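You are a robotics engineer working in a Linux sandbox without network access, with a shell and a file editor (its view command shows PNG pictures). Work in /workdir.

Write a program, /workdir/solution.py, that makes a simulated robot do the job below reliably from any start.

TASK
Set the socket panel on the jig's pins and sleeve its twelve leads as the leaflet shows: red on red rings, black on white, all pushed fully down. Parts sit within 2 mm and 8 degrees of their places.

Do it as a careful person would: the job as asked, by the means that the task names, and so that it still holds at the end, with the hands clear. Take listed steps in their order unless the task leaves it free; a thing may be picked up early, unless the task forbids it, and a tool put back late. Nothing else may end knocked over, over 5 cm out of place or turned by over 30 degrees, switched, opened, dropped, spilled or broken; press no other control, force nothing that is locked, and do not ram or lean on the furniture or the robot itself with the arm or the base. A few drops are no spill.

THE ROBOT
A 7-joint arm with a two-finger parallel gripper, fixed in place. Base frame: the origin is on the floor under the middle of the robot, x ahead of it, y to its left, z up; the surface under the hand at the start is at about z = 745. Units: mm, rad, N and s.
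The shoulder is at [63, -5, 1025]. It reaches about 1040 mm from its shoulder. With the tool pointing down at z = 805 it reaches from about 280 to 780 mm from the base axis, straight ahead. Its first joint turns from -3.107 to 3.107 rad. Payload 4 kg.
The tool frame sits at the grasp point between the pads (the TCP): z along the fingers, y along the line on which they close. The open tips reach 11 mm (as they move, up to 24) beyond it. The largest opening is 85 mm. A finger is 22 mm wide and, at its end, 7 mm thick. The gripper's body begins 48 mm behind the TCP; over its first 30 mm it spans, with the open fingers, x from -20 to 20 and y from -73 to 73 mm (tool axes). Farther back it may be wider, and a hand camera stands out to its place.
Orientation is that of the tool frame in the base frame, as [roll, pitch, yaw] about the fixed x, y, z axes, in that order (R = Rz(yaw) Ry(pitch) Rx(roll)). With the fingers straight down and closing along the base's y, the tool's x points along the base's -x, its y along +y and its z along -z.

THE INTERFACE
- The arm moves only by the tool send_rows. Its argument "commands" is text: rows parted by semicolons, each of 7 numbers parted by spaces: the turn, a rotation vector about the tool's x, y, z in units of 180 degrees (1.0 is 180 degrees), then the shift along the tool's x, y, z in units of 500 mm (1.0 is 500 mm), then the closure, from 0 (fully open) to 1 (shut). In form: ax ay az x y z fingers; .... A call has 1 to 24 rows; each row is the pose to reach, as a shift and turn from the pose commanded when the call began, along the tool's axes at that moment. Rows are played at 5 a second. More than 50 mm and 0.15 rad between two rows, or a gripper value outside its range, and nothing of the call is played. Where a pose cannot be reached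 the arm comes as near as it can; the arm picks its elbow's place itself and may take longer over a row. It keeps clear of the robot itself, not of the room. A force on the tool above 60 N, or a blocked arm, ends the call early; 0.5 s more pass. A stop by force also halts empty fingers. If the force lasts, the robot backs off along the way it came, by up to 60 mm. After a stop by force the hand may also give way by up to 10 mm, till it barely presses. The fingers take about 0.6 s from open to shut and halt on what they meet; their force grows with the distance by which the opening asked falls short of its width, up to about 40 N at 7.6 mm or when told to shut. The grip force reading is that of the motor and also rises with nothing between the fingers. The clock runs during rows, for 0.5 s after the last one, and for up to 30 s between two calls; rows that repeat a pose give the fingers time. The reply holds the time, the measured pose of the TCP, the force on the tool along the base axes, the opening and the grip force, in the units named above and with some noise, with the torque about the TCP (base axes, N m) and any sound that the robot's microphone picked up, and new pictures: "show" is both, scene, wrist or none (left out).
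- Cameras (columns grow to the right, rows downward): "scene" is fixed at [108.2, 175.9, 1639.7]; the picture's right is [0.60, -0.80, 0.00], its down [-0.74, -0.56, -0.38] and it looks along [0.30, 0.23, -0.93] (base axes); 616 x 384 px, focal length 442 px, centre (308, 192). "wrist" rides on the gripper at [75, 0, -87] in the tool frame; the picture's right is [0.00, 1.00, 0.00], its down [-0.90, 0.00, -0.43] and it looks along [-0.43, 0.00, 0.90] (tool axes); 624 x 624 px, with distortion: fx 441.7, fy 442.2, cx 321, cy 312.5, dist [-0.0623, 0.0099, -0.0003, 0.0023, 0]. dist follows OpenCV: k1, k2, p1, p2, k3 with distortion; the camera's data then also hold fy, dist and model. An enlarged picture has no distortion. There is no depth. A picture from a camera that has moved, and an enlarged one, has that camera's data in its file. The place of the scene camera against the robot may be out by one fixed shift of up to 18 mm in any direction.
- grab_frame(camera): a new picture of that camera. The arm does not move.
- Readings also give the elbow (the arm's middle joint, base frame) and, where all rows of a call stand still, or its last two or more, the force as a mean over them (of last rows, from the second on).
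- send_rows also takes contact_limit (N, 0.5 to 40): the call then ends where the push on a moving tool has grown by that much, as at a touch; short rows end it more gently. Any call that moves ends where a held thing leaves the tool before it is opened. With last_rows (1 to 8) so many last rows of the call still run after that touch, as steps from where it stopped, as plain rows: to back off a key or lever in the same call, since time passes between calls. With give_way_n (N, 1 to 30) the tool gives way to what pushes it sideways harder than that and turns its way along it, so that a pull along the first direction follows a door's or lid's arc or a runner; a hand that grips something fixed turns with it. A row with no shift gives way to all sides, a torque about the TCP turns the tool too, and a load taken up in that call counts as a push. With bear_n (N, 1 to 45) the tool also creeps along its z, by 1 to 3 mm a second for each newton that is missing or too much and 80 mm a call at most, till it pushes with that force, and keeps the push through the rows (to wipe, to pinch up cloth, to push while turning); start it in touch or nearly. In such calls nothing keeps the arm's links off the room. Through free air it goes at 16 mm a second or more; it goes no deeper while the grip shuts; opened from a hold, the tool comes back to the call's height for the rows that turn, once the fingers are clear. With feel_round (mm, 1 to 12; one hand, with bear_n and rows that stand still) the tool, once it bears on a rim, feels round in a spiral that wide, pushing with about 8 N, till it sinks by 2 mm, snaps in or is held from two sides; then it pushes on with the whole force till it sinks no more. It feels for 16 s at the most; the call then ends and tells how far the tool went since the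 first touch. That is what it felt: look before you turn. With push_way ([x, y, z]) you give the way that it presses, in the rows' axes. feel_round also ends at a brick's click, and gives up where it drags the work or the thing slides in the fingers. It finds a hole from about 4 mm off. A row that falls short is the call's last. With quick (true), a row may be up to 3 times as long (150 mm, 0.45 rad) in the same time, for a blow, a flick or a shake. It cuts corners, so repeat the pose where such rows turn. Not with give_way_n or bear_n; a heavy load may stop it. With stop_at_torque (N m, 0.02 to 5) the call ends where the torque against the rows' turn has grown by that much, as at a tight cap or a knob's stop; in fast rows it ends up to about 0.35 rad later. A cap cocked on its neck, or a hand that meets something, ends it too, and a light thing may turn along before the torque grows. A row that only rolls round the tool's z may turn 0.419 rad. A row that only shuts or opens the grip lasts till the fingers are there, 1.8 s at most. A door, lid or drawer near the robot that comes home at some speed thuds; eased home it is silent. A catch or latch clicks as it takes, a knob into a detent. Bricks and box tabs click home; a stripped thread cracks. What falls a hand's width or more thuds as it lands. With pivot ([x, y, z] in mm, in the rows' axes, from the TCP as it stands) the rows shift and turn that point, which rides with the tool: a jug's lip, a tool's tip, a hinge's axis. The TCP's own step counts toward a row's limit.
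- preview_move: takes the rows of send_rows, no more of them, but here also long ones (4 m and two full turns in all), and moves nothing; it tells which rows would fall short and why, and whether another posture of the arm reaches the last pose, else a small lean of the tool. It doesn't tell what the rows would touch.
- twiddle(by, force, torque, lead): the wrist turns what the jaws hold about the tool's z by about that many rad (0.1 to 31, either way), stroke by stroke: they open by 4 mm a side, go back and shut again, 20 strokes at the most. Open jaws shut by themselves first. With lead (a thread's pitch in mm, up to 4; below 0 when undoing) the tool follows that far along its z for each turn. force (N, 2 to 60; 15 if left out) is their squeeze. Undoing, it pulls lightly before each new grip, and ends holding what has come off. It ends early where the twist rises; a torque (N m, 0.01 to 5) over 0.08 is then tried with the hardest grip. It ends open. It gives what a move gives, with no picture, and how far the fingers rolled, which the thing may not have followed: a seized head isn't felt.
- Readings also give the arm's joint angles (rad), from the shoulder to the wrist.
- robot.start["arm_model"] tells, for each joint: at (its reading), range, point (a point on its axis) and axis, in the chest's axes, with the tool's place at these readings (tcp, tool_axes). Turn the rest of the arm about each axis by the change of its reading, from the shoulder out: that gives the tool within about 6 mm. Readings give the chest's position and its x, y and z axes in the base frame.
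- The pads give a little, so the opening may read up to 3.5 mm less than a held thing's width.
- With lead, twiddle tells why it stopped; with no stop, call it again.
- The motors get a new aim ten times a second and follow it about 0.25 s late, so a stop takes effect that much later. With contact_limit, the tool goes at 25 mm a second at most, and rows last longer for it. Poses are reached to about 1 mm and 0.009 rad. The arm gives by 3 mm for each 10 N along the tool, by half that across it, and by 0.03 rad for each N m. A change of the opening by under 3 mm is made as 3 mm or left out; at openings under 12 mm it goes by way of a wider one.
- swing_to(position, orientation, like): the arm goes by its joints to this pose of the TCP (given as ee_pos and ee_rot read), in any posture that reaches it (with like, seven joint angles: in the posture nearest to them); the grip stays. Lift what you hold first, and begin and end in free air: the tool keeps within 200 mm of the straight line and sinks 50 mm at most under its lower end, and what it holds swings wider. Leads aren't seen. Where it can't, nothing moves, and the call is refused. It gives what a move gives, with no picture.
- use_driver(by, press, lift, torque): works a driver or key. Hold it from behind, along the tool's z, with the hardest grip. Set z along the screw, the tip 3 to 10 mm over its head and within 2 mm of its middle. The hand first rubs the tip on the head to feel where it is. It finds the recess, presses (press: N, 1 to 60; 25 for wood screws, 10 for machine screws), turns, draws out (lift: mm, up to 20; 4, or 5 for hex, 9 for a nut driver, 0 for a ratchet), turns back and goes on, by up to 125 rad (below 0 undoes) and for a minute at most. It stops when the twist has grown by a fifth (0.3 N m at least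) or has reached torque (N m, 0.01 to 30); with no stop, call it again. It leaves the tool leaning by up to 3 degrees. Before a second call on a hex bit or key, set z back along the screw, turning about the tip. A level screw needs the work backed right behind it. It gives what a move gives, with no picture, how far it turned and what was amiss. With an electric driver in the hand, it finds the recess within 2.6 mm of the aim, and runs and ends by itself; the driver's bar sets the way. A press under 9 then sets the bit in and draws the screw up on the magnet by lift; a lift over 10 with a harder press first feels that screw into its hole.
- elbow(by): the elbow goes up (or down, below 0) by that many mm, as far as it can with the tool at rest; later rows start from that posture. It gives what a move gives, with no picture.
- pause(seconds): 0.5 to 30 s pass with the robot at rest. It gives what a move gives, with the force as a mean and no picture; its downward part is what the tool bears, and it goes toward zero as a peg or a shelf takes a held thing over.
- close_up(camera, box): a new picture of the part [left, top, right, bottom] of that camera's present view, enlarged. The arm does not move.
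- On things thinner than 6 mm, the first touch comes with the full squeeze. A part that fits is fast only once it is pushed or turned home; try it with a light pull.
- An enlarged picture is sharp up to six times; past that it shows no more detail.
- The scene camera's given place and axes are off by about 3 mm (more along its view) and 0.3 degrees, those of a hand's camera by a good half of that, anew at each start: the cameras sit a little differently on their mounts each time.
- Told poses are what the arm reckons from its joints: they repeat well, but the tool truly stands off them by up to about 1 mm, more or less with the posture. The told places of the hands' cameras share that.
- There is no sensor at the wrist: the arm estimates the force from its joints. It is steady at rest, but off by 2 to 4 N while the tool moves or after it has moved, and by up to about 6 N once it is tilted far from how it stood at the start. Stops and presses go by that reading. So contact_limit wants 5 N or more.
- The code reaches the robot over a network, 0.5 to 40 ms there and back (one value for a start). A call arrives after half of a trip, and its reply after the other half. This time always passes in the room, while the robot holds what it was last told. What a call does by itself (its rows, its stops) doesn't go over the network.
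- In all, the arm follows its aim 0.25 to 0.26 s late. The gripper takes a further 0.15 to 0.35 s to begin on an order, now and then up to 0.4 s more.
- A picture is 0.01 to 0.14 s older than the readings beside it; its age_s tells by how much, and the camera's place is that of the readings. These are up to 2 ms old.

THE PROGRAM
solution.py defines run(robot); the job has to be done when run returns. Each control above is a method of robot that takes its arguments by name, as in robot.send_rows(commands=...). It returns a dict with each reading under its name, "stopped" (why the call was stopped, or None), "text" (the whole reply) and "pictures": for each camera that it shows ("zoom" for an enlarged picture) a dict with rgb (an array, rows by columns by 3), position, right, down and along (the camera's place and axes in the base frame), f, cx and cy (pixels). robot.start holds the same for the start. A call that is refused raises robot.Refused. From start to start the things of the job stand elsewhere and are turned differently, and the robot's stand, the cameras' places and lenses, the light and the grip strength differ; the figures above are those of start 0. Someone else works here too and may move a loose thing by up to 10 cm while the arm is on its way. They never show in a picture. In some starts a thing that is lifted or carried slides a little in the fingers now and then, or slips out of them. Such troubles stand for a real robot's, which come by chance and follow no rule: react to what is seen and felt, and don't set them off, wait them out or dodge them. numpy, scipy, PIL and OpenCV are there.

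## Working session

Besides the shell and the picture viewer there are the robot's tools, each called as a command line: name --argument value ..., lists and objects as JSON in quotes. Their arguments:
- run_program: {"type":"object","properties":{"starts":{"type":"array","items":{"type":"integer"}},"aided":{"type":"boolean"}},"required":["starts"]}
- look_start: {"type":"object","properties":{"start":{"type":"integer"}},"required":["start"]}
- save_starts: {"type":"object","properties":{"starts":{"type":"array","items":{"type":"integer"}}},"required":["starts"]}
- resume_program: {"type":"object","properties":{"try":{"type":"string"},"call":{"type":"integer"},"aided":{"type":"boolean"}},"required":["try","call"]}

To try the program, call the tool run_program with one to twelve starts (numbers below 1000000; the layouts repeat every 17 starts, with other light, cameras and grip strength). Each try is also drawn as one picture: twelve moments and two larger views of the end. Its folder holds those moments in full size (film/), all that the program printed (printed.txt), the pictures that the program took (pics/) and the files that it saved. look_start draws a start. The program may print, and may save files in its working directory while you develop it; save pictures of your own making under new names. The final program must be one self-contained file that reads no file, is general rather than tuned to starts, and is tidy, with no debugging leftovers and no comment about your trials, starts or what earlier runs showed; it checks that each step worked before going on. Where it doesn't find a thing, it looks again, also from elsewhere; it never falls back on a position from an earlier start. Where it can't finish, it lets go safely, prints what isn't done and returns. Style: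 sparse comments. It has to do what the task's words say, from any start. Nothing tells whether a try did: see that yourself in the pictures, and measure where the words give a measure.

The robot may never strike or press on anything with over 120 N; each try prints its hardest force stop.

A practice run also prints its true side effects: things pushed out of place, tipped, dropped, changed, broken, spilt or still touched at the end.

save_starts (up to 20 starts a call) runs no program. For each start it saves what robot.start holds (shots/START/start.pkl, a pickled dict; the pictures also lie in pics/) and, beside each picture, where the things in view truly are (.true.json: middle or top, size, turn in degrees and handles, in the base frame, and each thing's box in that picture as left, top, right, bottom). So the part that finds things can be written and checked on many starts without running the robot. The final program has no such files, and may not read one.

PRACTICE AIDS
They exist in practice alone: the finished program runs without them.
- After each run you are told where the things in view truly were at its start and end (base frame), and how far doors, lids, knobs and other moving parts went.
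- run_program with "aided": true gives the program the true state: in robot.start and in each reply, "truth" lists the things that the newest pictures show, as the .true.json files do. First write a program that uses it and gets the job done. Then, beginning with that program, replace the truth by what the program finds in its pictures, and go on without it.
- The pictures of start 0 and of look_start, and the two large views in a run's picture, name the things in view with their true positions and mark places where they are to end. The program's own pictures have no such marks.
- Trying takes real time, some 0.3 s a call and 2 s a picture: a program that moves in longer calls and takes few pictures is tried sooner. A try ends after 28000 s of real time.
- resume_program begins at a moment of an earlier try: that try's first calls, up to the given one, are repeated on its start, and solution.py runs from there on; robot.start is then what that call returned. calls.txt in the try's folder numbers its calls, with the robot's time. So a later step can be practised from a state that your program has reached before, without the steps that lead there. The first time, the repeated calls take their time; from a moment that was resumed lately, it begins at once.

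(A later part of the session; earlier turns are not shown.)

```bash
cd /workdir && cat src/e_arm.py src/f_world.py
```

```text
# ---------------------------------------------------------------- the arm

def shell(x, y, z, spacing):
    """Points on the faces of a box in the tool's axes and of its mirror image."""
    lines = [np.linspace(a, b, int(abs(b - a) / spacing) + 2) for a, b in (x, y, z)]
    points = np.stack(np.meshgrid(*lines), -1).reshape(-1, 3)
    points = points[((points == points.min(axis=0)) | (points == points.max(axis=0))).any(axis=1)]
    return np.r_[points, points * [1, -1, 1]]


@functools.cache
def finger_points(opening, closed, spacing=1.5):
    """The room that the fingers take while they shut from one opening to another."""
    tip, half = fingertip(closed), opening / 2
    return np.r_[shell((-11, 11), (closed / 2, half + 7), (tip - 37, tip), spacing),
                 shell((-7.2, 7.2), (half + 7, half + 13.5), (tip - 37, fingertip(opening) - 5.2), spacing)]


@functools.cache
def linkage_points(opening):
    tip, half = fingertip(opening), opening / 2
    return np.r_[shell((-13, 13), (half, half + 17), (tip - 45, tip - 37), 5),
                 shell((-13, 13), (half * 0.75, half + 30), (tip - 60, tip - 45), 5),
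                 shell((-17, 17), (half * 0.6, 60 + opening / 7), (-66, tip - 62), 5)]


@functools.cache
def hand_points(opening):
    """The whole hand with its cameras, and the wrist."""
    a, z = np.meshgrid(np.linspace(0, 2 * np.pi, 24), np.arange(-80, -350, -15))
    radius = np.where(z > -230, 39, 52)
    camera = shell((0, 24), (0, 12.5), (-26, 0), 12) @ Rotation.from_euler('y', -25, degrees=True).as_matrix().T
    return np.r_[linkage_points(opening)[::5],
                 shell((-20, 20), (0, 64 + opening / 9), (-100, -50), 14),
                 shell((-53, -30), (0, 17), (-120, -83), 14),
                 shell((30, 82), (0, 46), (-165, -137), 14),
                 shell((30, 80), (0, 12.5), (-137, -98), 14),
                 camera + [68, 0, -92],
                 np.c_[(radius * np.cos(a)).ravel(), (radius * np.sin(a)).ravel(), z.ravel()]]


def line(start, end, step=35.0, turn=0.125):
    change = end - start
    count = max(1, int(np.ceil(max(np.linalg.norm(change[:3]) / step, np.hypot(change[3], change[4]) / turn))))
    return [start + change * (i + 1) / count for i in range(count)]


class Arm:
    """Keeps track of the pose last commanded, which all rows count from."""

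    def __init__(self, robot):
        self.robot = robot
        model = robot.start['arm_model']
        points = np.array(model['point']) @ np.array(robot.start['chest axes']) + robot.start['chest position']
        self.shoulder = np.r_[points[0, :2], points[1, 2]]
        self.links = (np.linalg.norm(points[3] - points[1]), np.linalg.norm(points[5] - points[3]),
                      np.linalg.norm(np.subtract(model['tcp'], model['point'][5])))
        self.low, self.high = np.array(model['range']).T
        self.opening, self.level, self.calibrated = OPEN, None, False
        self.note(robot.start)
        self.aim, self.aim_axes = self.place, self.axes
        self.lens = View(robot.start['pictures']['wrist']).seen_from(self.position, self.axes)

    def note(self, reply):
        self.reply, self.width, self.joints = reply, reply['width'], np.array(reply['joint angles'])
        self.position = np.array(reply['ee_pos'], float)
        self.axes = turn = Rotation.from_euler('xyz', reply['ee_rot']).as_matrix()
        self.place = np.r_[self.position, np.arctan2(turn[0, 1], -turn[1, 1]), np.arctan2(turn[2, 0], -turn[2, 2])]

    def mend_aim(self):
        """In free air, draws the kept pose towards the readings; it drifts a little with each stop."""
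        drift = Rotation.from_matrix(self.aim_axes.T @ self.axes).as_rotvec()
        self.aim_axes = self.aim_axes @ Rotation.from_rotvec(0.3 * drift).as_matrix()
        self.aim = self.aim + 0.3 * np.r_[self.position - self.aim[:3], 0, 0]

    def where(self, points):
        return np.asarray(points, float) @ self.axes.T + self.position

    def azimuth(self, place):
        return np.arctan2(place[1] - self.shoulder[1], place[0] - self.shoulder[0])

    def posture(self, place):
        """Joint angles for a place with the elbow up, and how far they are from the joints' ends."""
        upper, fore, hand = self.links
        turn = tool_axes(place)
        wrist = place[:3] - hand * turn[:, 2] - self.shoulder
        span = np.linalg.norm(wrist)
        if not abs(upper - fore) < span < upper + fore:
            return None, -1.0
        bend = np.arccos((span ** 2 - upper ** 2 - fore ** 2) / (2 * upper * fore))
        lean = np.arccos((span ** 2 + upper ** 2 - fore ** 2) / (2 * span * upper))
        side = unit(np.cross([0, 0, 1], wrist))
        swivel = np.linspace(-0.45, 0.45, 7)[:, None]
        z = np.cos(lean) * unit(wrist) + np.sin(lean) * (np.cos(swivel) * np.cross(unit(wrist), side) + np.sin(swivel) * side)
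        y = unit(np.cross(z, wrist))
        arm = Rotation.from_matrix(np.stack([np.cross(y, z), y, z], axis=2))
        rest = (arm * Rotation.from_rotvec([0, bend, 0])).inv() * Rotation.from_matrix(turn * [-1, -1, 1])
        a, b = arm.as_euler('ZYZ'), rest.as_euler('ZYZ')
        angles = np.c_[a[:, :2], -a[:, 2], np.full(len(a), bend), -b[:, 0], b[:, 1], -b[:, 2]]
        room = np.minimum(np.minimum(angles - self.low, self.high - angles).min(axis=1), angles[:, 5] - 0.1)
        room = np.minimum(room, min(bend - 0.25, MAST_AZIMUTH - np.arctan2(wrist[1], wrist[0])))
        best = np.argmax(np.minimum(room, 0.4) - 0.2 * np.abs(swivel[:, 0]))
        return angles[best], float(room[best])

    def unwrapped(self, goal):
        """The goal, with a heading that is reached from here without passing the end of the last joint."""
        def wound(place, joint):
            return self.azimuth(place) + joint + wrap(place[3] - self.azimuth(place) - joint)
        goal = np.array(goal, float)
        angles, _ = self.posture(goal)
        turn = wound(goal, 0 if angles is None else angles[6]) - wound(self.aim, self.joints[6])
        goal[3] = self.aim[3] + (wrap(turn) if abs(wrap(turn)) < 0.1 else turn)
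        return goal

    def commands(self, places):
        rows, turn = [], np.zeros(3)
        for place in places:
            short = Rotation.from_matrix(self.aim_axes.T @ tool_axes(place)).as_rotvec() / np.pi
            long = short * (1 - 2 / max(np.linalg.norm(short), 1e-6))
            turn = long if np.linalg.norm(turn) > 0.5 and long @ turn > short @ turn else short
            rows.append(np.r_[turn, (place[:3] - self.aim[:3]) @ self.aim_axes / 500])
        extra = int(np.linalg.norm(rows[0][:3]) * np.pi / 0.145)  # a stop may have left the hand rolled
        rows = [rows[0] * (i + 1) / (extra + 1) for i in range(extra)] + rows
        return '; '.join(' '.join(f'{v:.6f}' for v in (*row, 1 - self.opening / OPEN)) for row in rows)

    def can_follow(self, places):
        some = [places[i] for i in sorted(set(np.linspace(0, len(places) - 1, 22).round().astype(int)))]
        return not self.robot.preview_move(commands=self.commands(some)).get('would fall short')

    def play(self, places, **options):
        """Follows the places; returns False where a touch ended that."""
        for i in range(0, len(places), 22):
            part = places[i:i + 22]
            self.note(self.robot.send_rows(commands=self.commands(part), **options))
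            short = 'out of reach' in self.reply['text']
            if short or (self.reply['stopped'] and not options):
                self.aim, self.aim_axes = self.place, self.axes
                raise Trouble('the arm fell short' if short else f"the arm was stopped: {self.reply['stopped']}")
            way = part[-1] - self.aim
            way[3] = wrap(way[3])
            if self.reply['stopped'] and way[:3].any():
                self.aim = self.aim + way * ((self.position - self.aim[:3]) @ way[:3]) / (way[:3] @ way[:3])
            else:
                self.aim = part[-1].copy()
            self.aim_axes = tool_axes(self.aim)
            if self.reply['stopped']:
                return False
        return True

    def move(self, goal, step=35.0):
        places = line(self.aim, self.unwrapped(goal), step)
        self.play(places + places[-1:] * 2)

    def feel(self, goal, step=1.5, limit=6.0):
        """Moves slowly down to goal; returns whether something was touched on the way."""
        error = self.position - self.aim[:3]
        free = self.play(line(self.aim, self.unwrapped(goal), step), contact_limit=limit)
        return not free or (self.position - self.aim[:3] - error)[2] > 3

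    def lower(self, goal, point, free, feeling=()):
        """Comes down on goal by way of some heights, each step making up for the last one's error at a tool point.

        Returns how high above its goal that point is at the end, and whether something was touched.
        """
        def above():
            return (self.where(point) - tool_point(goal, point))[2]
        bias, touched, doubted = np.zeros(5), False, False
        for height in (*free, *feeling):
            wanted = goal + UP * height
            if height in free:
                touched = not self.play(line(self.aim, self.unwrapped(wanted + bias), 5) + [wanted + bias] * 2, contact_limit=15)
            else:
                touched = self.feel(wanted + bias)
                if touched and above() > 1.5 and not doubted:  # the force reading also jumps where a joint reverses
                    touched, doubted = self.feel(wanted + bias), True
            if touched:
                break
            bias[:3] += tool_point(wanted, point) - self.where(point)
            bias[3:] += wrap(wanted - self.place)[3:]
        return above(), touched

    def rise(self, height, step=15.0):
        self.move(self.aim + UP * height, step)

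    def swing(self, goal):
        angles = Rotation.from_matrix(tool_axes(goal)).as_euler('xyz')
        try:
            self.note(self.robot.swing_to(position=goal[:3].tolist(), orientation=angles.tolist(),
                                          like=self.posture(goal)[0].tolist()))
        except self.robot.Refused:
            return
        self.aim, self.aim_axes = self.place, self.axes

    def raise_elbow(self):
        wanted, _ = self.posture(self.aim)
        if wanted is not None and self.joints[1] > 0 and abs(self.joints[2] - wanted[2]) > 0.6:
            self.note(self.robot.elbow(by=300))

    def folded(self):
        return self.joints[1] < 0 or self.joints[5] < 0

    def unfold(self):
        """Swings a shoulder or wrist that is bent backwards round, high above the table."""
        self.rise(max(0, HIGH + 20 - self.aim[2]), 35)
        for azimuth, radius in itertools.product(self.azimuth(self.aim) + np.array([0, 0.3, -0.3]), (500, 420, 340)):
            if self.folded():
                self.swing(np.r_[self.shoulder[:2] + radius * direction(azimuth)[:2], HIGH + 20, azimuth, 0])

    def grip(self, opening):
        if opening != self.opening:
            self.opening = opening
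            self.play([self.aim] * 3)

    def mounted(self, view):
        """Places a view by the tool's own reading, so that what is seen and where the hand goes agree."""
        view.centre, view.axes = self.where(self.lens.centre), self.lens.axes @ self.axes.T
        return view

    def view(self, picture):
        view = self.mounted(View(picture, self.level))
        opening = max(0, round(self.width))
        view.hide(self.where(finger_points(opening, opening, 3)), 1.6)
        view.hide(self.where(np.r_[linkage_points(opening), shell((0, 19), (0, 32), (-60, -56), 4)]), 3)
        return view

    def look(self):
        picture = self.robot.grab_frame(camera='wrist')['pictures']['wrist']
        if not self.calibrated and self.width > OPEN - 1:
            self.calibrate(View(picture))
        return self.view(picture)

    def zoom(self, point, across):
        """An enlarged picture that spans about so many mm round a point."""
        lens = self.mounted(copy.copy(self.lens))
        half = np.clip(across / 2 * lens.scale(point), 52, lens.size.min() / 2)
        middle = np.clip(lens.project(point), half, lens.size - half)
        frame = [int(v) for v in (*(middle - half), *(middle + half))]
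        return self.view(self.robot.close_up(camera='wrist', box=frame)['pictures']['zoom'])

    def calibrate(self, view):
        """Takes the light level from a view of the table, and the camera's true place from the open fingers in it."""
        view.centre, view.axes, self.level = self.lens.centre, self.lens.axes, view.level
        offset = find_fingers([view])
        if offset is not None:
            self.lens.centre, self.calibrated = self.lens.centre - offset, True

# ---------------------------------------------------------------- what stands on the table

class Sleeve:
    def __init__(self, colour, place):
        self.colour, self.place, self.upright, self.inspected = colour, place, place[4] > 1, False


class World:
    """The things seen so far, as columns that stand on the table."""

    def __init__(self):
        self.jig = self.panel = self.leaflet = self.grid = None
        self.plates, self.sleeves, self.sleeved, self.failures = [], [], set(), []

    def tries(self, sleeve):
        """The grasps that failed near a sleeve, and None for each other try that did not get it."""
        return [grasp for place, grasp in self.failures if apart(place, sleeve.place) < 12]

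    def leads(self):
        return to_world(self.panel, LEADS)

    def floors(self):
        """What a sleeve can lie on, highest first: place, size and top."""
        floors = [(self.jig, JIG_SIZE, JIG_BASE)] + [(place, size, PLATE_TOP) for place, size, _ in self.plates]
        if self.panel is not None:
            floors.append((self.panel, PANEL_SIZE, self.panel[2]))
        return sorted(floors, key=lambda floor: -floor[2])

    def floor(self, point, margin=0.0):
        for place, size, top in self.floors():
            if (np.abs(to_local(place, point[:3])[:2]) < np.divide(size, 2) + margin).all():
                return top
        return TABLE

    def columns(self, without=None):
        """Rows of x, y, heading, half length, half width and top."""
        rows = []

        def add(place, spots, size, top):
            for x, y, _ in (to_world(place, [*spot[:2], 0]) for spot in spots):
                rows.append((x, y, place[3], size[0] / 2, size[1] / 2, top))
        add(self.jig, [(0, 0)], JIG_SIZE, JIG_BASE)
        add(self.jig, [(-BLOCK_X, 0), (BLOCK_X, 0)], BLOCK_SIZE, JIG_TOP)
        add(self.jig, [(0, 0)], RIB_SIZE, JIG_TOP)
        add(self.jig, PINS, (4.5, 4.5), PIN_TOP)
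        for place, size, count in self.plates:
            add(place, [(0, 0)], size, PLATE_TOP)
            add(place, [(32 * (i + 0.5 - count / 2), y) for i in range(count) for y in (-18, 18)], (2, 2), PLATE_TOP + 7)
        if self.panel is not None and without is not self.panel:
            add(self.panel, [(0, 0)], PANEL_SIZE, self.panel[2])
            add(self.panel, LEADS, (2, 2), self.panel[2] + LEAD_HEIGHT)
            add(self.panel, LEADS[list(self.sleeved)], (7, 7), self.panel[2] + RESTING)
        for sleeve in self.sleeves:
            length, height = (2 * SLEEVE_RADIUS, SLEEVE_LENGTH)[::1 if sleeve.upright else -1]
            if sleeve is not without:
                add(sleeve.place, [(0, 0)], (length, 2 * SLEEVE_RADIUS), sleeve.place[2] + height / 2)
        return np.array(rows)

    def leaflet_gap(self, points):
        if self.leaflet is None:
            return np.full(points.shape[:-1], np.inf)
        x, y, z = np.moveaxis(to_local(self.leaflet, points), -1, 0)
        return np.max([np.abs(x) - LEAFLET_WIDTH / 2, z * np.sin(LEAFLET_LEAN) - y * np.cos(LEAFLET_LEAN),
                       y - LEAFLET_DEPTH, z - LEAFLET_HEIGHT], axis=0)

    def tall_gap(self, points):
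        """How far points are from the leaflet and from things that are not part of the job."""
        i, j = np.clip(self.grid.cells(points).round().astype(int), 0, self.grid.n - 1).T
        return min(self.leaflet_gap(points).min(), np.maximum(self.to_clutter[j, i], points[:, 2] - CLUTTER_TOP).min())

    def map_clutter(self, views):
        """Marks what covers the table in every view and is none of the known things."""
        self.grid = grid = Grid(self.jig, 700, 5)
        points = grid.points(TABLE)
        green, seen = np.zeros((2, grid.n, grid.n), bool)
        for view in views:
            visible = view.sees(points) & ~self.behind_leaflet(view, points)
            green |= visible & (view.sample('green', points) > 0.07)
            seen |= visible
        table = np.zeros(green.shape, np.uint8)
        cv2.fillConvexPoly(table, cv2.convexHull(cv2.findNonZero(opened(green, 5))), 1)
        known = np.zeros(green.shape, np.uint8)
        for place, size, _ in self.floors():
            cv2.fillConvexPoly(known, grid.cells(to_world(place, corners(np.add(size, 40)))).round().astype(np.int32), 1)
        clutter = opened(seen & ~green & (known == 0) & (cv2.erode(table, np.ones((5, 5), np.uint8)) > 0), 5)
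        self.to_clutter = cv2.distanceTransform(1 - clutter, cv2.DIST_L2, 5) * grid.step - 15
        self.to_edge = cv2.distanceTransform(table, cv2.DIST_L2, 5) * grid.step

    def behind_leaflet(self, view, points):
        steps = np.linspace(0, 0.8, 17).reshape(-1, *[1] * points.ndim)
        return self.leaflet_gap(points + steps * (view.centre - points)).min(axis=0) < 4

    def behind_sleeved(self, view, point):
        return any(apart(view.at_height(point, self.panel[2] + height), self.leads()[i]) < 5
                   for i in self.sleeved for height in (0, 5, 10, 15, 20))

    def on_table(self, point, margin):
        i, j = np.clip(self.grid.cells(point).round().astype(int), 0, self.grid.n - 1)
        return self.to_edge[j, i] > margin and self.to_clutter[j, i] > 0


def opened(mask, size):
    return cv2.morphologyEx(mask.astype(np.uint8), cv2.MORPH_OPEN, np.ones((size, size), np.uint8))


def gap(columns, points, most=25.0):
    """How far the nearest point is from the columns; below zero where one is inside."""
    points = points[points[:, 2] < columns[:, 5].max(initial=0) + most]
    if not len(points):
        return most
    low, high = points.min(axis=0), points.max(axis=0)
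    reach = np.hypot(columns[:, 3], columns[:, 4])[:, None] + most
    near = (columns[:, :2] + reach > low[:2]).all(axis=1) & (columns[:, :2] - reach < high[:2]).all(axis=1)
    x, y, heading, length, width, top = columns[near & (columns[:, 5] + most > low[2])].T[:, :, None]
    dx, dy = points[:, 0] - x, points[:, 1] - y
    out = np.array([np.abs(dx * np.cos(heading) + dy * np.sin(heading)) - length,
                    np.abs(dy * np.cos(heading) - dx * np.sin(heading)) - width, points[:, 2] - top])
    distance = np.linalg.norm(np.maximum(out, 0), axis=0) + np.minimum(out.max(axis=0), 0)
    return float(distance.min(initial=most))


def settle_sleeve(views, world, colour, guess):
    """Fits a sleeve that the first view shows at guess, trying each thing that it may lie or stand on."""
    best, best_share = None, 0.0
    poses = (SLEEVE_RADIUS, 0, float(guess[4] < 1)), (SLEEVE_LENGTH / 2, np.pi / 2, 0.72)
    for (height, tilt, trust), top in itertools.product(poses, {TABLE, *(floor[2] for floor in world.floors())}):
        place = np.r_[views[0].at_height(guess[:3], top + height), guess[3], tilt]
        if trust > best_share and top in (world.floor(place, 4), world.floor(place, -4)):
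            place, share = fit(views, sleeve_outline, colour, place, [3, 3, 0, 0.3, 0], (4, 2.5, 1.5, 1))
            if top != world.floor(place, 2) or any(world.floor(point) > top for point in centre_line(place)):
                share *= 0.7
            if share * trust > best_share:
                best, best_share = place, share * trust
    return best, best_share


def find_sleeves(views, world):
    """The loose sleeves, the clearest first."""
    def is_new(line):
        return all(np.linalg.norm((line[:, None] - centre_line(other.place))[..., :2], axis=2).min() > 4.5
                   for other in sleeves)

    def is_own_bore(view, place):
        top = place[:3] + [0, 0, SLEEVE_LENGTH / 2]
        return place[4] < 1 or all(apart(view.at_height(top, other.place[2]), other.place) > 15 for other in sleeves)

    def has_room(place):
        higher = columns[columns[:, 5] > place[2] + SLEEVE_RADIUS + 0.5]
        return np.median([gap(higher, point[None]) for point in centre_line(place)]) > 1.2
    spotted, sleeves, columns = [], [], world.columns()
    for view in views:
        middle = view.at_height(view.centre + view.axes[2], TABLE)
        half = view.centre[2] - TABLE
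        for colour, guess, score in (spot_sleeves(view, middle, half, TABLE + SLEEVE_RADIUS)
                                     + spot_upright(view, middle, half, TABLE + SLEEVE_LENGTH)):
            if world.on_table(guess, 0) and not world.behind_leaflet(view, guess[:3]) and not world.behind_sleeved(view, guess[:3]):
                spotted.append((score * unit(view.centre - guess[:3])[2], colour, guess, view))
    for score, colour, guess, view in sorted(spotted, key=lambda spot: -spot[0]):
        if is_new(guess[None, :3]) and shows_sleeve([view], guess, colour):
            near = [view] + [other for other in views if other is not view and unit(other.centre - guess[:3])[2] > 0.7]
            place, share = settle_sleeve(near, world, colour, guess)
            if (share > 0.5 and is_new(centre_line(place)) and is_own_bore(view, place)
                    and shows_sleeve(near, place, colour) and has_room(place)):
                sleeves.append(Sleeve(colour, place))
    return sleeves
```

```bash
cd /workdir && cat src/b_see.py src/c_fit.py src/d_find.py
```

```text
# ---------------------------------------------------------------- pictures

class View:
    """A picture with its camera, and maps of how green, red, brown, black and white it is."""

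    def __init__(self, picture, level=None):
        self.centre = np.array(picture['position'], float)
        self.axes = np.array([picture['right'], picture['down'], picture['along']], float)
        self.focal = np.array([picture['f'], picture.get('fy', picture['f'])], float)
        self.middle = np.array([picture['cx'], picture['cy']], float)
        self.dist = np.array(picture.get('dist', np.zeros(5)), float)
        self.rgb = rgb = cv2.GaussianBlur(np.asarray(picture['rgb'], np.float32), (0, 0), 0.6)
        self.size = np.array(rgb.shape[1::-1])
        r, g, b = cv2.split(rgb)
        top, low = rgb.max(axis=2), rgb.min(axis=2)
        green = (g - np.maximum(r, b)) / (g + 12)
        self.level = level or float(np.median(g[green > 0.15]) if (green > 0.15).mean() > 0.03 else 125)
        self.maps = {
            'green': green,
            'red': np.minimum(r - g, r + b - 2 * g) / (r + 25),
            'brown': np.minimum(r - g, 2.5 * (g - b)) / (r + 25),
            'black': -np.log((top + 3 * (top - low) + 10) / self.level),
            'dark': -top / self.level,
            'white': low / self.level,
            'ring': r / self.level - 2 * green,
        }
        self.free = np.ones(rgb.shape[:2], np.float32)

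    def project(self, points):
        v = (np.asarray(points, float) - self.centre) @ self.axes.T
        n = v[..., :2] / np.maximum(v[..., 2:], 1e-3)
        x, y = n[..., 0], n[..., 1]
        k1, k2, p1, p2, _ = self.dist
        r2 = np.minimum(x * x + y * y, 2.0)
        bend = np.stack([2 * p1 * x * y + p2 * (r2 + 2 * x * x), p1 * (r2 + 2 * y * y) + 2 * p2 * x * y], -1)
        return (n * (1 + k1 * r2 + k2 * r2 * r2)[..., None] + bend) * self.focal + self.middle

    def seen_from(self, position, turn):
        view = copy.copy(self)
        view.centre, view.axes = (self.centre - position) @ turn, self.axes @ turn
        return view

    def scale(self, point):
        return self.focal[0] / ((point - self.centre) @ self.axes[2])

    def at_height(self, point, z):
        """Where the line of sight through a point is at height z."""
        return self.centre + (point - self.centre) * (z - self.centre[2]) / (point[2] - self.centre[2])

    def read(self, image, pixels):
        pixels = np.clip(pixels, -50, 5000).astype(np.float32)
        image = self.maps[image] if isinstance(image, str) else image
        flat = pixels if pixels.ndim == 3 else pixels.reshape(1, -1, 2)
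        return cv2.remap(image, flat, None, cv2.INTER_LINEAR).reshape(pixels.shape[:-1] + image.shape[2:])

    def sample(self, image, points):
        return self.read(image, self.project(points))

    def sees(self, points):
        return self.sample(self.free, points) > 0.99

    def hide(self, points, radius):
        for point, pixel in zip(points, self.project(points)):
            if (point - self.centre) @ self.axes[2] > 25 and np.abs(pixel).max() < 3000:
                cv2.circle(self.free, tuple(int(u) for u in pixel), int(radius * self.scale(point) + 1), 0, -1)


class Grid:
    """Square cells on the table round a point."""

    def __init__(self, centre, half, step):
        self.step, self.n = step, 2 * int(half / step) + 1
        self.origin = np.array(centre[:2], float) - step * (self.n // 2)

    def points(self, z):
        line = np.arange(self.n) * self.step
        x, y = np.meshgrid(self.origin[0] + line, self.origin[1] + line)
        return np.dstack([x, y, np.full_like(x, z)])

    def cells(self, points):
        return (np.asarray(points)[..., :2] - self.origin) / self.step

    def plan(self, views, z, name):
        """A map as seen from above at height z, averaged over the views, and where it is known."""
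        points = self.points(z)
        total, count = np.zeros((2, self.n, self.n), np.float32)
        for view in views:
            pixels = view.project(points)
            seen = view.read(view.free, pixels) > 0.99
            total += view.read(name, pixels) * seen
            count += seen
        return total / np.maximum(count, 1), count > 0

    def matches(self, image, template, reach, turns):
        """The best response of a template (a function of local x and y) per cell, and its heading."""
        line = np.arange(-int(reach / self.step), int(reach / self.step) + 1) * self.step
        x, y = np.meshgrid(line, line)
        best, heading = np.full(image.shape, -np.inf, np.float32), np.zeros(image.shape)
        for turn in turns:
            parts = template(x * np.cos(turn) + y * np.sin(turn), y * np.cos(turn) - x * np.sin(turn))
            means = [cv2.filter2D(image, -1, (part / part.sum()).astype(np.float32)) for part in parts]
            score = means[0] - np.max(means[1:], axis=0)
            heading[score > best] = turn
            best = np.maximum(best, score)
        return best, heading

    def peaks(self, score, heading, z, least, spacing, most):
        score, found = score.copy(), []
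        while len(found) < most and score.max() > least:
            j, i = np.unravel_index(score.argmax(), score.shape)
            found.append((np.r_[self.origin + self.step * np.array([i, j]), z, heading[j, i], 0], float(score[j, i])))
            cv2.circle(score, (int(i), int(j)), int(spacing / self.step), -1e3, -1)
        return found


def box(x, y, size, centre=(0, 0), soft=1.0):
    inside = np.minimum(size[0] / 2 - np.abs(x - centre[0]), size[1] / 2 - np.abs(y - centre[1]))
    return np.clip(inside / soft + 0.5, 0, 1)


def ramp(image, low, high):
    return np.clip((image - low) / (high - low), 0, 1).astype(np.float32)


# ---------------------------------------------------------------- fitting outlines

def segment(a, b, inner, spacing=2.0):
    """Edge samples: each is a point, the edge's direction there, and a point on its inner side."""
    a, b = np.array(a, float), np.array(b, float)
    count = max(2, int(np.linalg.norm(b - a) / spacing))
    points = a + (np.arange(count)[:, None] + 0.5) / count * (b - a)
    return np.stack(np.broadcast_arrays(points, unit(b - a), np.array(inner, float)), 1)


def rectangle(size, centre=(0, 0), z=0.0):
    c = corners(size, centre, z)
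    return np.concatenate([segment(c[i - 1], c[i], [*centre, z])[1:-1] for i in range(4)])


def circle(centre, radius, count=32):
    a = np.arange(count) * 2 * np.pi / count
    out = np.c_[np.cos(a), np.sin(a), 0 * a]
    return np.stack(np.broadcast_arrays(centre + radius * out, np.cross([0, 0, 1], out), centre), 1)


def sleeve_outline(eye):
    """The silhouette of a sleeve that lies along x, seen from eye."""
    half, radius = SLEEVE_LENGTH / 2, SLEEVE_RADIUS
    parts = []
    for end in (-1, 1):
        rim = circle(np.array([0, 0, end * (half - 0.15)]), radius - 0.1, 48)[:, :, [2, 0, 1]]
        sight = eye - rim[:, 0]
        side_seen = (sight * rim[:, 0])[:, 1:].sum(axis=1) > 0
        rim[:, 2] = 0
        parts.append(rim[side_seen != (end * sight[:, 0] > 0)])
    across = max(np.hypot(eye[1], eye[2]), radius)
    for sign in (-1, 1):
        a = np.arctan2(eye[2], eye[1]) + sign * np.arccos(radius / across)
        y, z = radius * np.cos(a), radius * np.sin(a)
        parts.append(segment([1 - half, y, z], [half - 1, y, z], [0, 0, 0], 0.7 * np.linalg.norm(eye) / across))
    return np.concatenate(parts)


def find_edges(view, name, pixels, normals, reach):
    """How far out along each normal the map falls most steeply, and whether there is an edge at all."""
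    steps = np.arange(-int(2 * reach) - 3, int(2 * reach) + 4) / 2
    profile = view.read(name, pixels[:, None] + steps[:, None] * normals[:, None])
    fall = (profile[:, :-6] - profile[:, 6:]) * (1 - 0.4 * (steps[3:-3] / reach) ** 2)
    found = steps[3:-3][fall.argmax(axis=1)]
    for _ in range(2):
        window = found[:, None] + np.linspace(-2.5, 2.5, 11)
        colour = view.read(view.rgb, pixels[:, None] + window[..., None] * normals[:, None])
        step = colour[:, 0] - colour[:, -1]
        share = np.einsum('nkc,nc->nk', colour - colour[:, -1:], step) / ((step ** 2).sum(axis=1)[:, None] + 1)
        found = found + np.clip((share.sum(axis=1) - 5.5) / 2, -1.5, 1.5)
    clear = view.read(view.free, pixels + found[:, None] * normals) > 0.99
    return found, clear & (fall.max(axis=1) > 0.08) & (np.linalg.norm(step, axis=1) > 0.1 * view.level)


def fit(views, outline, name, guess, spread, reaches):
    """Shifts and turns a place, by about `spread` at most, till its outline lies on the views' edges.

    Returns the place and the share of the outline in sight that was found.
    """
    place, spread, swell = np.array(guess, float), np.r_[spread, 0.25], 0.0
    for reach in reaches:
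        slopes, misses, widths, in_sight = [], [], [], 0
        for view in views:
            edge = outline(to_local(place, view.centre)) if callable(outline) else outline
            edge = edge[view.sees(to_world(place, edge[:, 0]))] if len(edge) else edge
            if not len(edge):
                continue
            pixels = view.project(to_world(place, edge[:, 0]))
            normals = unit(view.project(to_world(place, edge[:, 0] + 0.05 * edge[:, 1])) - pixels)[:, ::-1] * [1, -1]
            outward = pixels - view.project(to_world(place, edge[:, 2]))
            normals *= np.where((outward * normals).sum(axis=1) < 0, -1, 1)[:, None]
            width = max(reach * view.scale(to_world(place, edge[:, 0].mean(axis=0))), 1.5)
            found, good = find_edges(view, name, pixels, normals, width)
            moved = [((view.project(to_world(place + 1e-3 * d, edge[:, 0])) - pixels) * normals).sum(axis=1) * 1e3
                     for d in np.eye(len(place))]
            slopes.append(np.c_[np.transpose(moved), np.ones(len(edge))][good] * spread)
            misses.append(found[good] - swell)
            widths.append(np.full(good.sum(), width))
            in_sight += len(edge)
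        if sum(map(len, misses)) < 8:
            return place, 0.0
        slopes, misses, widths = map(np.concatenate, (slopes, misses, widths))
        strayed = np.r_[place - guess, swell] / np.maximum(spread, 1e-9)
        change = np.zeros(len(spread))
        for narrow in (1, 0.5, 0.3, 0.2, 0.2):
            weight = 1 / (1 + ((misses - slopes @ change) / np.maximum(widths * narrow, 0.4)) ** 2) ** 2
            change = np.linalg.solve(slopes.T * weight @ slopes + np.eye(len(spread)), slopes.T @ (weight * misses) - strayed)
        place, swell = place + (change * spread)[:-1], swell + change[-1] * spread[-1]
    return place, float((np.abs(misses - slopes @ change) < np.maximum(0.5 * widths, 1.0)).sum() / in_sight)


# ---------------------------------------------------------------- finding the things

JIG_OUTLINE = np.concatenate([rectangle(BLOCK_SIZE, (x, 0)) for x in (-BLOCK_X, BLOCK_X)] + [rectangle(RIB_SIZE)])
RINGS_OUTLINE = np.concatenate([circle(lead, RING) for lead in LEADS])
PANEL_PROFILE = np.array([[0, y * side, z] for side in (1, -1)
                          for y, z in ((25, 0), (25, -BOARD), (13, LEAD_HEIGHT), (18.5, -PANEL_HEIGHT))])
TOPPLED = rad([117, 145, 180])


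def turned_to_dark(views, place, name, sign):
    """The place or its half turn: the one where the pin places stand out more on that map."""
    def contrast(p):
        spots = to_world(p, (PINS[:, None] + corners((2, 2))).reshape(-1, 3))
        return sign * np.mean(np.concatenate([view.sample(name, spots)[view.sees(spots)] for view in views]))
    return max(place, np.r_[place[:3], place[3] + np.pi, -place[4:]], key=contrast)


def find_jig(views):
    def template(x, y):
        blocks = box(np.abs(x), y, (14, 46), (BLOCK_X, 0), 4)
        return (box(x, y, (220, 76), soft=4) - box(np.abs(x), y, (28, 60), (BLOCK_X, 0), 4),
                box(x, y, (256, 112), soft=4) - box(x, y, (234, 90), soft=4), 0.001 + blocks)
    grid = Grid(np.mean([view.centre for view in views], axis=0), 520, 4)
    brown, _ = grid.plan(views, JIG_BASE, 'brown')
    score, heading = grid.matches(ramp(brown, 0.06, 0.16), template, 142, rad(np.arange(0, 180, 3)))
    for guess, _ in grid.peaks(score, heading, JIG_TOP, 0.25, 60, 3):
        place, share = fit(views, JIG_OUTLINE, 'white', guess, [8, 8, 2, 0.1, 0], (9, 5, 2, 1))
        if share > 0.6 and any(view.sees(to_world(place, corners((190, 50)))).all() for view in views):
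            return turned_to_dark(views, place, 'white', -1)
    return None


def find_plates(views, jig):
    grid = Grid(jig, 480, 3)
    grey = ramp(grid.plan(views, PLATE_TOP, 'white')[0], 0.7, 0.95) * ramp(grid.plan(views, PLATE_TOP, 'green')[0], 0.12, 0.06)
    plates = []
    for size, columns in PLATES:
        def template(x, y):
            rim = box(x, y, np.add(size, 20), soft=3) - box(x, y, np.add(size, 4), soft=3)
            return box(x, y, size, soft=3), rim * (np.abs(x) > size[0] / 2), rim * (np.abs(y) > size[1] / 2)
        score, heading = grid.matches(grey, template, 104, jig[3] + rad(np.arange(-45, 45, 3)))
        for guess, _ in grid.peaks(score, heading, PLATE_TOP, 0.68, 100, 1):
            plates.append((fit(views, rectangle(size), 'white', guess, [4, 4, 0, 0.05, 0], (4, 2, 1))[0], size, columns))
    return plates


def find_leaflet(views):
    """The middle of the leaflet's foot; it leans back along the place's y."""
    def template(x, y):
        return (box(x, y, (LEAFLET_WIDTH, 20), (0, 10), 4), box(x, y, (LEAFLET_WIDTH, 12), (0, -6), 4),
                box(np.abs(x), y, (20, 12), (LEAFLET_WIDTH / 2 + 10, 6), 4))
    grid = Grid(np.mean([view.centre for view in views], axis=0), 620, 4)
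    paper = ramp(grid.plan(views, TABLE, 'white')[0], 0.9, 1.3)
    facing = np.arctan2(grid.origin[1] + 620, grid.origin[0] + 620) - np.pi / 2
    score, heading = grid.matches(paper, template, 236, facing + rad(np.arange(-60, 60, 1.5)))
    foot = segment([-LEAFLET_WIDTH / 2, 0, 0], [LEAFLET_WIDTH / 2, 0, 0], [0, 50, 0], 5)
    for guess, _ in grid.peaks(score, heading, TABLE, 0.6, 100, 1):
        return fit(views, foot, 'white', guess, [4, 4, 0, 0.03, 0], (6, 3))[0]
    return None


def find_panel(views, near, half, z):
    def template(x, y):
        distance = np.min([np.hypot(x - lead[0], y - lead[1]) for lead in LEADS], axis=0)
        rings = np.clip(RING - distance, 0, 1)
        return rings, box(x, y, (170, 50)) * np.clip(distance - RING - 2, 0, 1)
    grid = Grid(near, half, 3)
    image = ramp(grid.plan(views, z, 'ring')[0], 0.5, 1.2)
    score, heading = grid.matches(image, template, 90, rad(np.arange(0, 180, 3)))
    for guess, _ in grid.peaks(score, heading, z, 0.3, 60, 3):
        place, share = max((fit(views, RINGS_OUTLINE, 'ring', np.r_[guess, roll], [4, 4, 8, 0.05, 0.1, 0.2], (4, 3, 2, 1, 1))
                            for roll in (0, 0.4, -0.4, 0.8, -0.8)), key=lambda result: result[1])
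        if share > 0.5:
            return levelled(turned_to_dark(views, place, 'black', 1))
    return None


def levelled(panel):
    """The panel's place without the errors of sight, if it stands on the table."""
    if panel[2] < TABLE + PANEL_HEIGHT + 6 and abs(panel[4]) < 0.06 and abs(panel[5]) < 0.15:
        return np.r_[panel[:2], TABLE + PANEL_HEIGHT, panel[3], 0, 0]
    return panel


def colourless(view):
    return ramp(view.maps['green'], 0.14, 0.07) * ramp(view.maps['brown'], 0.13, 0.08) * ramp(view.maps['white'], 0.15, 0.3)


def spot_sockets(view, near, half):
    """Places of rows of six pale blocks, such as a toppled panel shows."""
    def template(x, y):
        gaps = box((x + 13) % 26, y, (5, 7), (13, 0), 2) * (np.abs(x) < 84)
        return gaps, *(box(np.abs(x), y, (12, 7), (middle, 0), 2) for middle in (13, 39, 65))
    grid = Grid(near, half, 2)
    score, heading = grid.matches(1 - grid.plan([view], TABLE + 35, colourless(view))[0], template, 86, rad(np.arange(0, 180, 2)))
    return [row for row, _ in grid.peaks(score, heading, TABLE + 35, 0.55, 60, 2)]


def lowest_point(panel):
    points = to_world(panel, PANEL_PROFILE)
    return points[points[:, 2].argmin()]


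def fit_toppled(views, row):
    """The place of a panel that lies on its side or back at a row of sockets, and how well that agrees with the views."""
    def agreement(place):
        both = either = 0.0
        for view, pale in zip(views, images):
            drawn = np.zeros_like(pale)
            for lead in LEADS:
                cv2.fillConvexPoly(drawn, cv2.convexHull(view.project(to_world(place, lead + socket)).astype(np.int32)), 1)
            if to_local(place, view.centre)[2] > 0:
                cv2.fillConvexPoly(drawn, view.project(to_world(place, corners(PANEL_SIZE))).astype(np.int32), 0)
            both += (drawn * pale).sum()
            either += (drawn * view.free).sum() + pale.sum()
        return 2 * both / (either + 1)
    socket = np.r_[corners(SOCKET_SIZE, z=-BOARD), corners(SOCKET_SIZE, z=-PANEL_HEIGHT)]
    images = []
    for view in views:
        region = np.zeros_like(view.free)
        around = np.r_[corners((170, 60), z=-25), corners((170, 60), z=10)]
        cv2.fillConvexPoly(region, cv2.convexHull(view.project(to_world(row, around)).astype(np.int32)), 1)
        images.append(colourless(view) * view.free * region)
    places = []
    for turn, roll, aside, floor in itertools.product((0, np.pi), TOPPLED, range(-21, 22, 3), (TABLE, JIG_BASE)):
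        place = np.r_[to_world(row, [0, aside, 0])[:2], 0, row[3] + turn, 0, roll]
        place[2] = floor - lowest_point(place)[2]
        places.append(place)
    place = max(places, key=agreement)
    for step in np.tile(np.diag([2, 2, 0, 0.02, 0, 0]), (4, 1)):
        place = max(place, place + step, place - step, key=agreement)
    return place, agreement(place)


def sits_on(panel, seat):
    return bool((np.abs(to_local(seat, to_world(panel, PINS)) - PINS) < [3.5, 3.5, 1.8]).all()) and abs(panel[5]) < 0.13


def spot_sleeves(view, near, half, z):
    """Sleeves that seem to lie at height z: a list of colour, place and score."""
    def template(x, y):
        return (box(x, y, (18, 5.5), soft=1.5), box(x, y, (18, 2.5), (0, 6.5), 1.5), box(x, y, (18, 2.5), (0, -6.5), 1.5),
                box(np.abs(x), y, (3, 6), (13.5, 0), 1.5))
    grid = Grid(near, half, 1.5)
    found = []
    for colour, knees, levels in (('red', (0.2, 0.42), (0, 1)), ('black', (-0.35, 0.15, 1.0), (0, 1, 2.4))):
        image, known = grid.plan([view], z, colour)
        score, heading = grid.matches(np.interp(image, knees, levels).astype(np.float32), template, 16.5, rad(np.arange(0, 180, 15)))
        score[cv2.erode(known.astype(np.uint8), np.ones((11, 11), np.uint8)) == 0] = 0
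        found += [(colour, place, value) for place, value in grid.peaks(score, heading, z, 0.3, 5, 60)]
    return found


def spot_upright(view, near, half, z):
    """Sleeves that seem to stand on end with their tops at height z, told by the dark bore: as spot_sleeves."""
    def template(x, y):
        return box(x, y, (1.6, 1.6)), *(box(x, y, (1.4, 1.4), 2.7 * direction(a)) for a in np.arange(6) * np.pi / 3)
    grid = Grid(near, half, 0.9)
    (dark, known), (green, _) = grid.plan([view], z, 'dark'), grid.plan([view], z, 'green')
    score, heading = grid.matches(-np.log(0.05 - dark), template, 4.5, [0])
    score[(cv2.erode(known.astype(np.uint8), np.ones((9, 9), np.uint8)) == 0) | (cv2.blur(green, (5, 5)) > 0.1)] = 0
    found = []
    for top, value in grid.peaks(score, heading, z, 0.3, 5, 30):
        colour = 'red' if np.median(view.sample('red', circle(top[:3], 2.5)[:, 0])) > 0.17 else 'black'
        found.append((colour, top + [0, 0, -SLEEVE_LENGTH / 2, 0, np.pi / 2], 0.4 * value))
    return found


def centre_line(place, count=9):
    return to_world(place, np.linspace(-7, 7, count)[:, None] * [1, 0, 0])


def lies_at(views, place, colour):
    points = to_world(place, [[x, y, 0] for x in range(-7, 8, 2) for y in (-2, -1, 1, 2)])
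    seen = [[np.median(view.sample(name, points)[view.sees(points)]) for name in ('red', 'green', 'brown', 'black')]
            for view in views if view.sees(points).mean() > 0.5]
    if not seen:
        return False
    red, green, brown, black = np.median(seen, axis=0)
    return red > 0.3 if colour == 'red' else abs(green) < 0.12 and brown < 0.09 and black > -0.5


def stands_at(view, foot, colour):
    """The top of an upright black sleeve may shine grey, and its side mirrors what it stands on."""
    points = np.concatenate([circle(foot + [0, 0, height], 2.3, 12)[:, 0] for height in (15, 18, 20)])
    red, green, brown, black, dark = (view.sample(name, points) for name in ('red', 'green', 'brown', 'black', 'dark'))
    like = red > 0.2 if colour == 'red' else (red < 0.2) & ((dark > -0.55) | (green < 0.15) & (brown < 0.09) & (black > -0.55))
    return bool(like.mean() > 0.6)


def shows_sleeve(views, place, colour):
    if place[4] < 1:
        return lies_at(views, place, colour)
    return stands_at(views[0], place[:3] - [0, 0, SLEEVE_LENGTH / 2], colour)


def find_fingers(views):
    """How far the open fingers seem to be from where they are, in views given in the tool's axes."""
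    half, tip = OPEN / 2, fingertip(OPEN)
    edges = np.concatenate([segment([-6, half, tip], [5, half, tip], [0, half, 0], 0.5),
                            segment([-11, half, tip - 7], [-11, half, tip - 30], [0, half, 0], 1.0),
                            segment([10.3, half + 1, tip - 1.8], [10.3, half + 5, tip - 1.8], [0, half + 3, 0], 0.2)])
    place, share = fit(views, np.concatenate([edges, edges * [1, -1, 1]]), 'dark', np.zeros(5), [3, 3, 3, 0, 0], (3.5, 2, 1, 0.6))
    return place[:3] if share > 0.4 else None
```

```bash
cd /workdir && ls runs/059_start309 | grep -v "^fit" | head -30; grep -n "DROP\|Trouble" runs/059_start309/trace.txt | cut -c1-200 | tail -30; cat exp/aisle.txt; cat res.py
```

```text
calls.txt
film
film.png
pics
printed.txt
solution.py
state0432.bin
state0433.bin
state0438.bin
state0448.bin
state0451.bin
state0465.bin
state0482.bin
state0485.bin
state0500.bin
state0514.bin
state0528.bin
state0542.bin
state0554.bin
state0561.bin
state0580.bin
state0581.bin
state0586.bin
state0596.bin
state0599.bin
state0613.bin
state0625.bin
state0632.bin
state0636.bin
state0651.bin
1:DROP
63:DROP
123:DROP
144:DROP
518:Trouble: no black sleeve could be taken
760:DROP
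814:DROP
856:DROP
983:DROP
1167:DROP
1275:Trouble: no black sleeve could be taken
1387:Trouble: no black sleeve could be taken
1487:Trouble: no black sleeve could be taken
1598:Trouble: no black sleeve could be taken
rng=np.random.default_rng(SEED); left=[COUNT]; _mount=Job.mount
def mount(self,index,colour):
    if left[0]>0:
        left[0]-=1; grasp=self.held[1]
        for _ in range(50):
            place=np.r_[to_world(world.panel,[rng.uniform(-55,55),rng.uniform(-3,3),3.5]),rng.uniform(0,2*np.pi),0]
            if usable(arm,world,world.columns(),grasp.hand(place)+UP*27,16): break
        self.go(grasp.hand(place)+UP*45); arm.rise(-18); self.let_go(16); arm.rise(40)
        builtins.print("RES drop",to_local(world.panel,place[:3]).round()[:2],round(np.degrees(wrap(place[3]-world.panel[3]))),round(arm.reply["time"])); print("DROP")
        raise Trouble("test drop")
    return _mount(self,index,colour)
Job.mount=mount
first=True
for _ in range(COUNT+4):
    try:
        if first: first=False; job.mount(11,"black")
        job.stand_clear(); job.work(); break
    except (Trouble,robot.Refused) as e:
        if "test" not in str(e): print(f"Trouble: {e}")
job.report()
"""python res.py RUN CALL 'code using job'  -> solution.py for resume_program"""
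import sys,glob,base64
from dev import build
run=glob.glob(f'runs/{sys.argv[1]}*')[0]; blob=open(f'{run}/state{int(sys.argv[2]):04d}.bin','rb').read()
code=sys.argv[3] if len(sys.argv)>3 else 'job.work()'
open('solution.py','w').write(build()+open('exp/dbg.py').read()+f"\ndef run(robot):\n    import base64; job=_restore(_Rb(robot),base64.b64decode({base64.b64encode(blob)!r})); arm,world=job.arm,job.world\n"+''.join('    '+l+'\n' for l in code.split('\n')))
print(run)
```

```bash
cd /workdir && sed -n 1167,1280p runs/059_start309/trace.txt | grep -v "   q \|fit.* white\|fit.* ring" | cut -c1-170 | head -70; ls runs/059_start309/pics | tail -5
```

```text
DROP
[5013s #2797] stand_clear
[5014s #2798] check_leads
  check_leads -> [0, 1, 2, 3, 4, 5, 6, 7, 8, 9, 10] []
[5028s #2804] survey
[5040s #2814] inspect [462.09, 410.66, 770.0, 5.5, 0.0]
[5052s #2817] press 1
 lower -> h -1.15 True off 0.02 -0.17 w 0.0
 [5062s #2824] push 793.50
   push -> True w 0.0
[5072s #2832] press 4
 lower -> h -1.15 True off 0.46 -0.08 w 0.0
 [5079s #2838] push 793.45
   push -> True w 0.0
[5089s #2846] press 6
 lower -> h -0.96 True off 0.08 -0.05 w 0.0
 [5096s #2852] push 793.35
   push -> True w 0.0
[5106s #2860] press 9
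 lower -> h -1.26 True off 0.11 -0.62 w 0.0
 [5113s #2866] push 793.58
   push -> True w 0.0
[5123s #2874] inspect [565.43, 496.59, 748.5, 2.35, 0.0]
[5128s #2878] inspect [421.02, 513.34, 748.5, 2.34, 0.0]
[5142s #2881] inspect [564.16, 369.66, 748.5, 2.36, 0.0]
[5151s #2884] inspect [564.41, 497.02, 748.5, 2.36, 0.0]
[5156s #2887] inspect [528.41, 405.9, 748.5, 2.35, 0.0]
[5167s #2890] inspect [422.56, 512.5, 748.5, 2.36, 0.0]
[5173s #2893] inspect [539.07, 373.07, 760.5, 2.33, 0.0]
[5181s #2896] inspect [578.63, 282.11, 748.5, 0.78, 0.0]
[5186s #2899] inspect [564.11, 497.51, 748.5, 2.35, 0.0]
[5190s #2902] inspect [421.84, 512.48, 748.5, 2.36, 0.0]
[5203s #2905] inspect [501.42, 432.91, 748.5, 2.35, 0.0]
[5213s #2908] inspect [563.79, 497.86, 748.5, 2.34, 0.0]
[5219s #2911] inspect [563.52, 370.8, 748.5, 2.36, 0.0]
[5231s #2914] inspect [421.12, 513.19, 748.5, 2.35, 0.0]
[5236s #2917] inspect [498.64, 413.66, 760.5, 2.37, 0.0]
[5242s #2920] inspect [563.77, 498.46, 748.5, 2.34, 0.0]
[5246s #2923] inspect [501.04, 433.45, 748.5, 2.35, 0.0]
[5260s #2926] inspect [420.55, 514.04, 748.5, 2.34, 0.0]
[5266s #2929] inspect [498.34, 413.66, 760.5, 2.35, 0.0]
[5274s #2932] inspect [563.34, 498.3, 748.5, 2.38, 0.0]
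[5278s #2935] inspect [531.86, 402.3, 748.5, 2.35, 0.0]
[5291s #2938] inspect [421.31, 513.05, 748.5, 2.35, 0.0]
[5296s #2941] inspect [563.61, 497.92, 748.5, 2.36, 0.0]
[5302s #2944] inspect [563.72, 370.71, 748.5, 2.36, 0.0]
[5314s #2947] inspect [420.11, 514.29, 748.5, 2.36, 0.0]
[5318s #2950] inspect [563.99, 498.07, 748.5, 2.36, 0.0]
[5324s #2953] inspect [563.24, 371.3, 748.5, 2.35, 0.0]
[5336s #2956] inspect [421.13, 513.82, 748.5, 2.35, 0.0]
[5340s #2959] inspect [498.0, 414.03, 760.5, 2.38, 0.0]
[5346s #2962] inspect [563.67, 498.71, 748.5, 2.39, 0.0]
Trouble: no black sleeve could be taken
[5350s #2965] stand_clear
[5353s #2966] check_leads
  check_leads -> [0, 1, 2, 3, 4, 5, 6, 7, 8, 9, 10] [1, 4, 6, 9]
983_wrist.png
987_zoom.json
987_zoom.png
998_wrist.json
998_wrist.png
```

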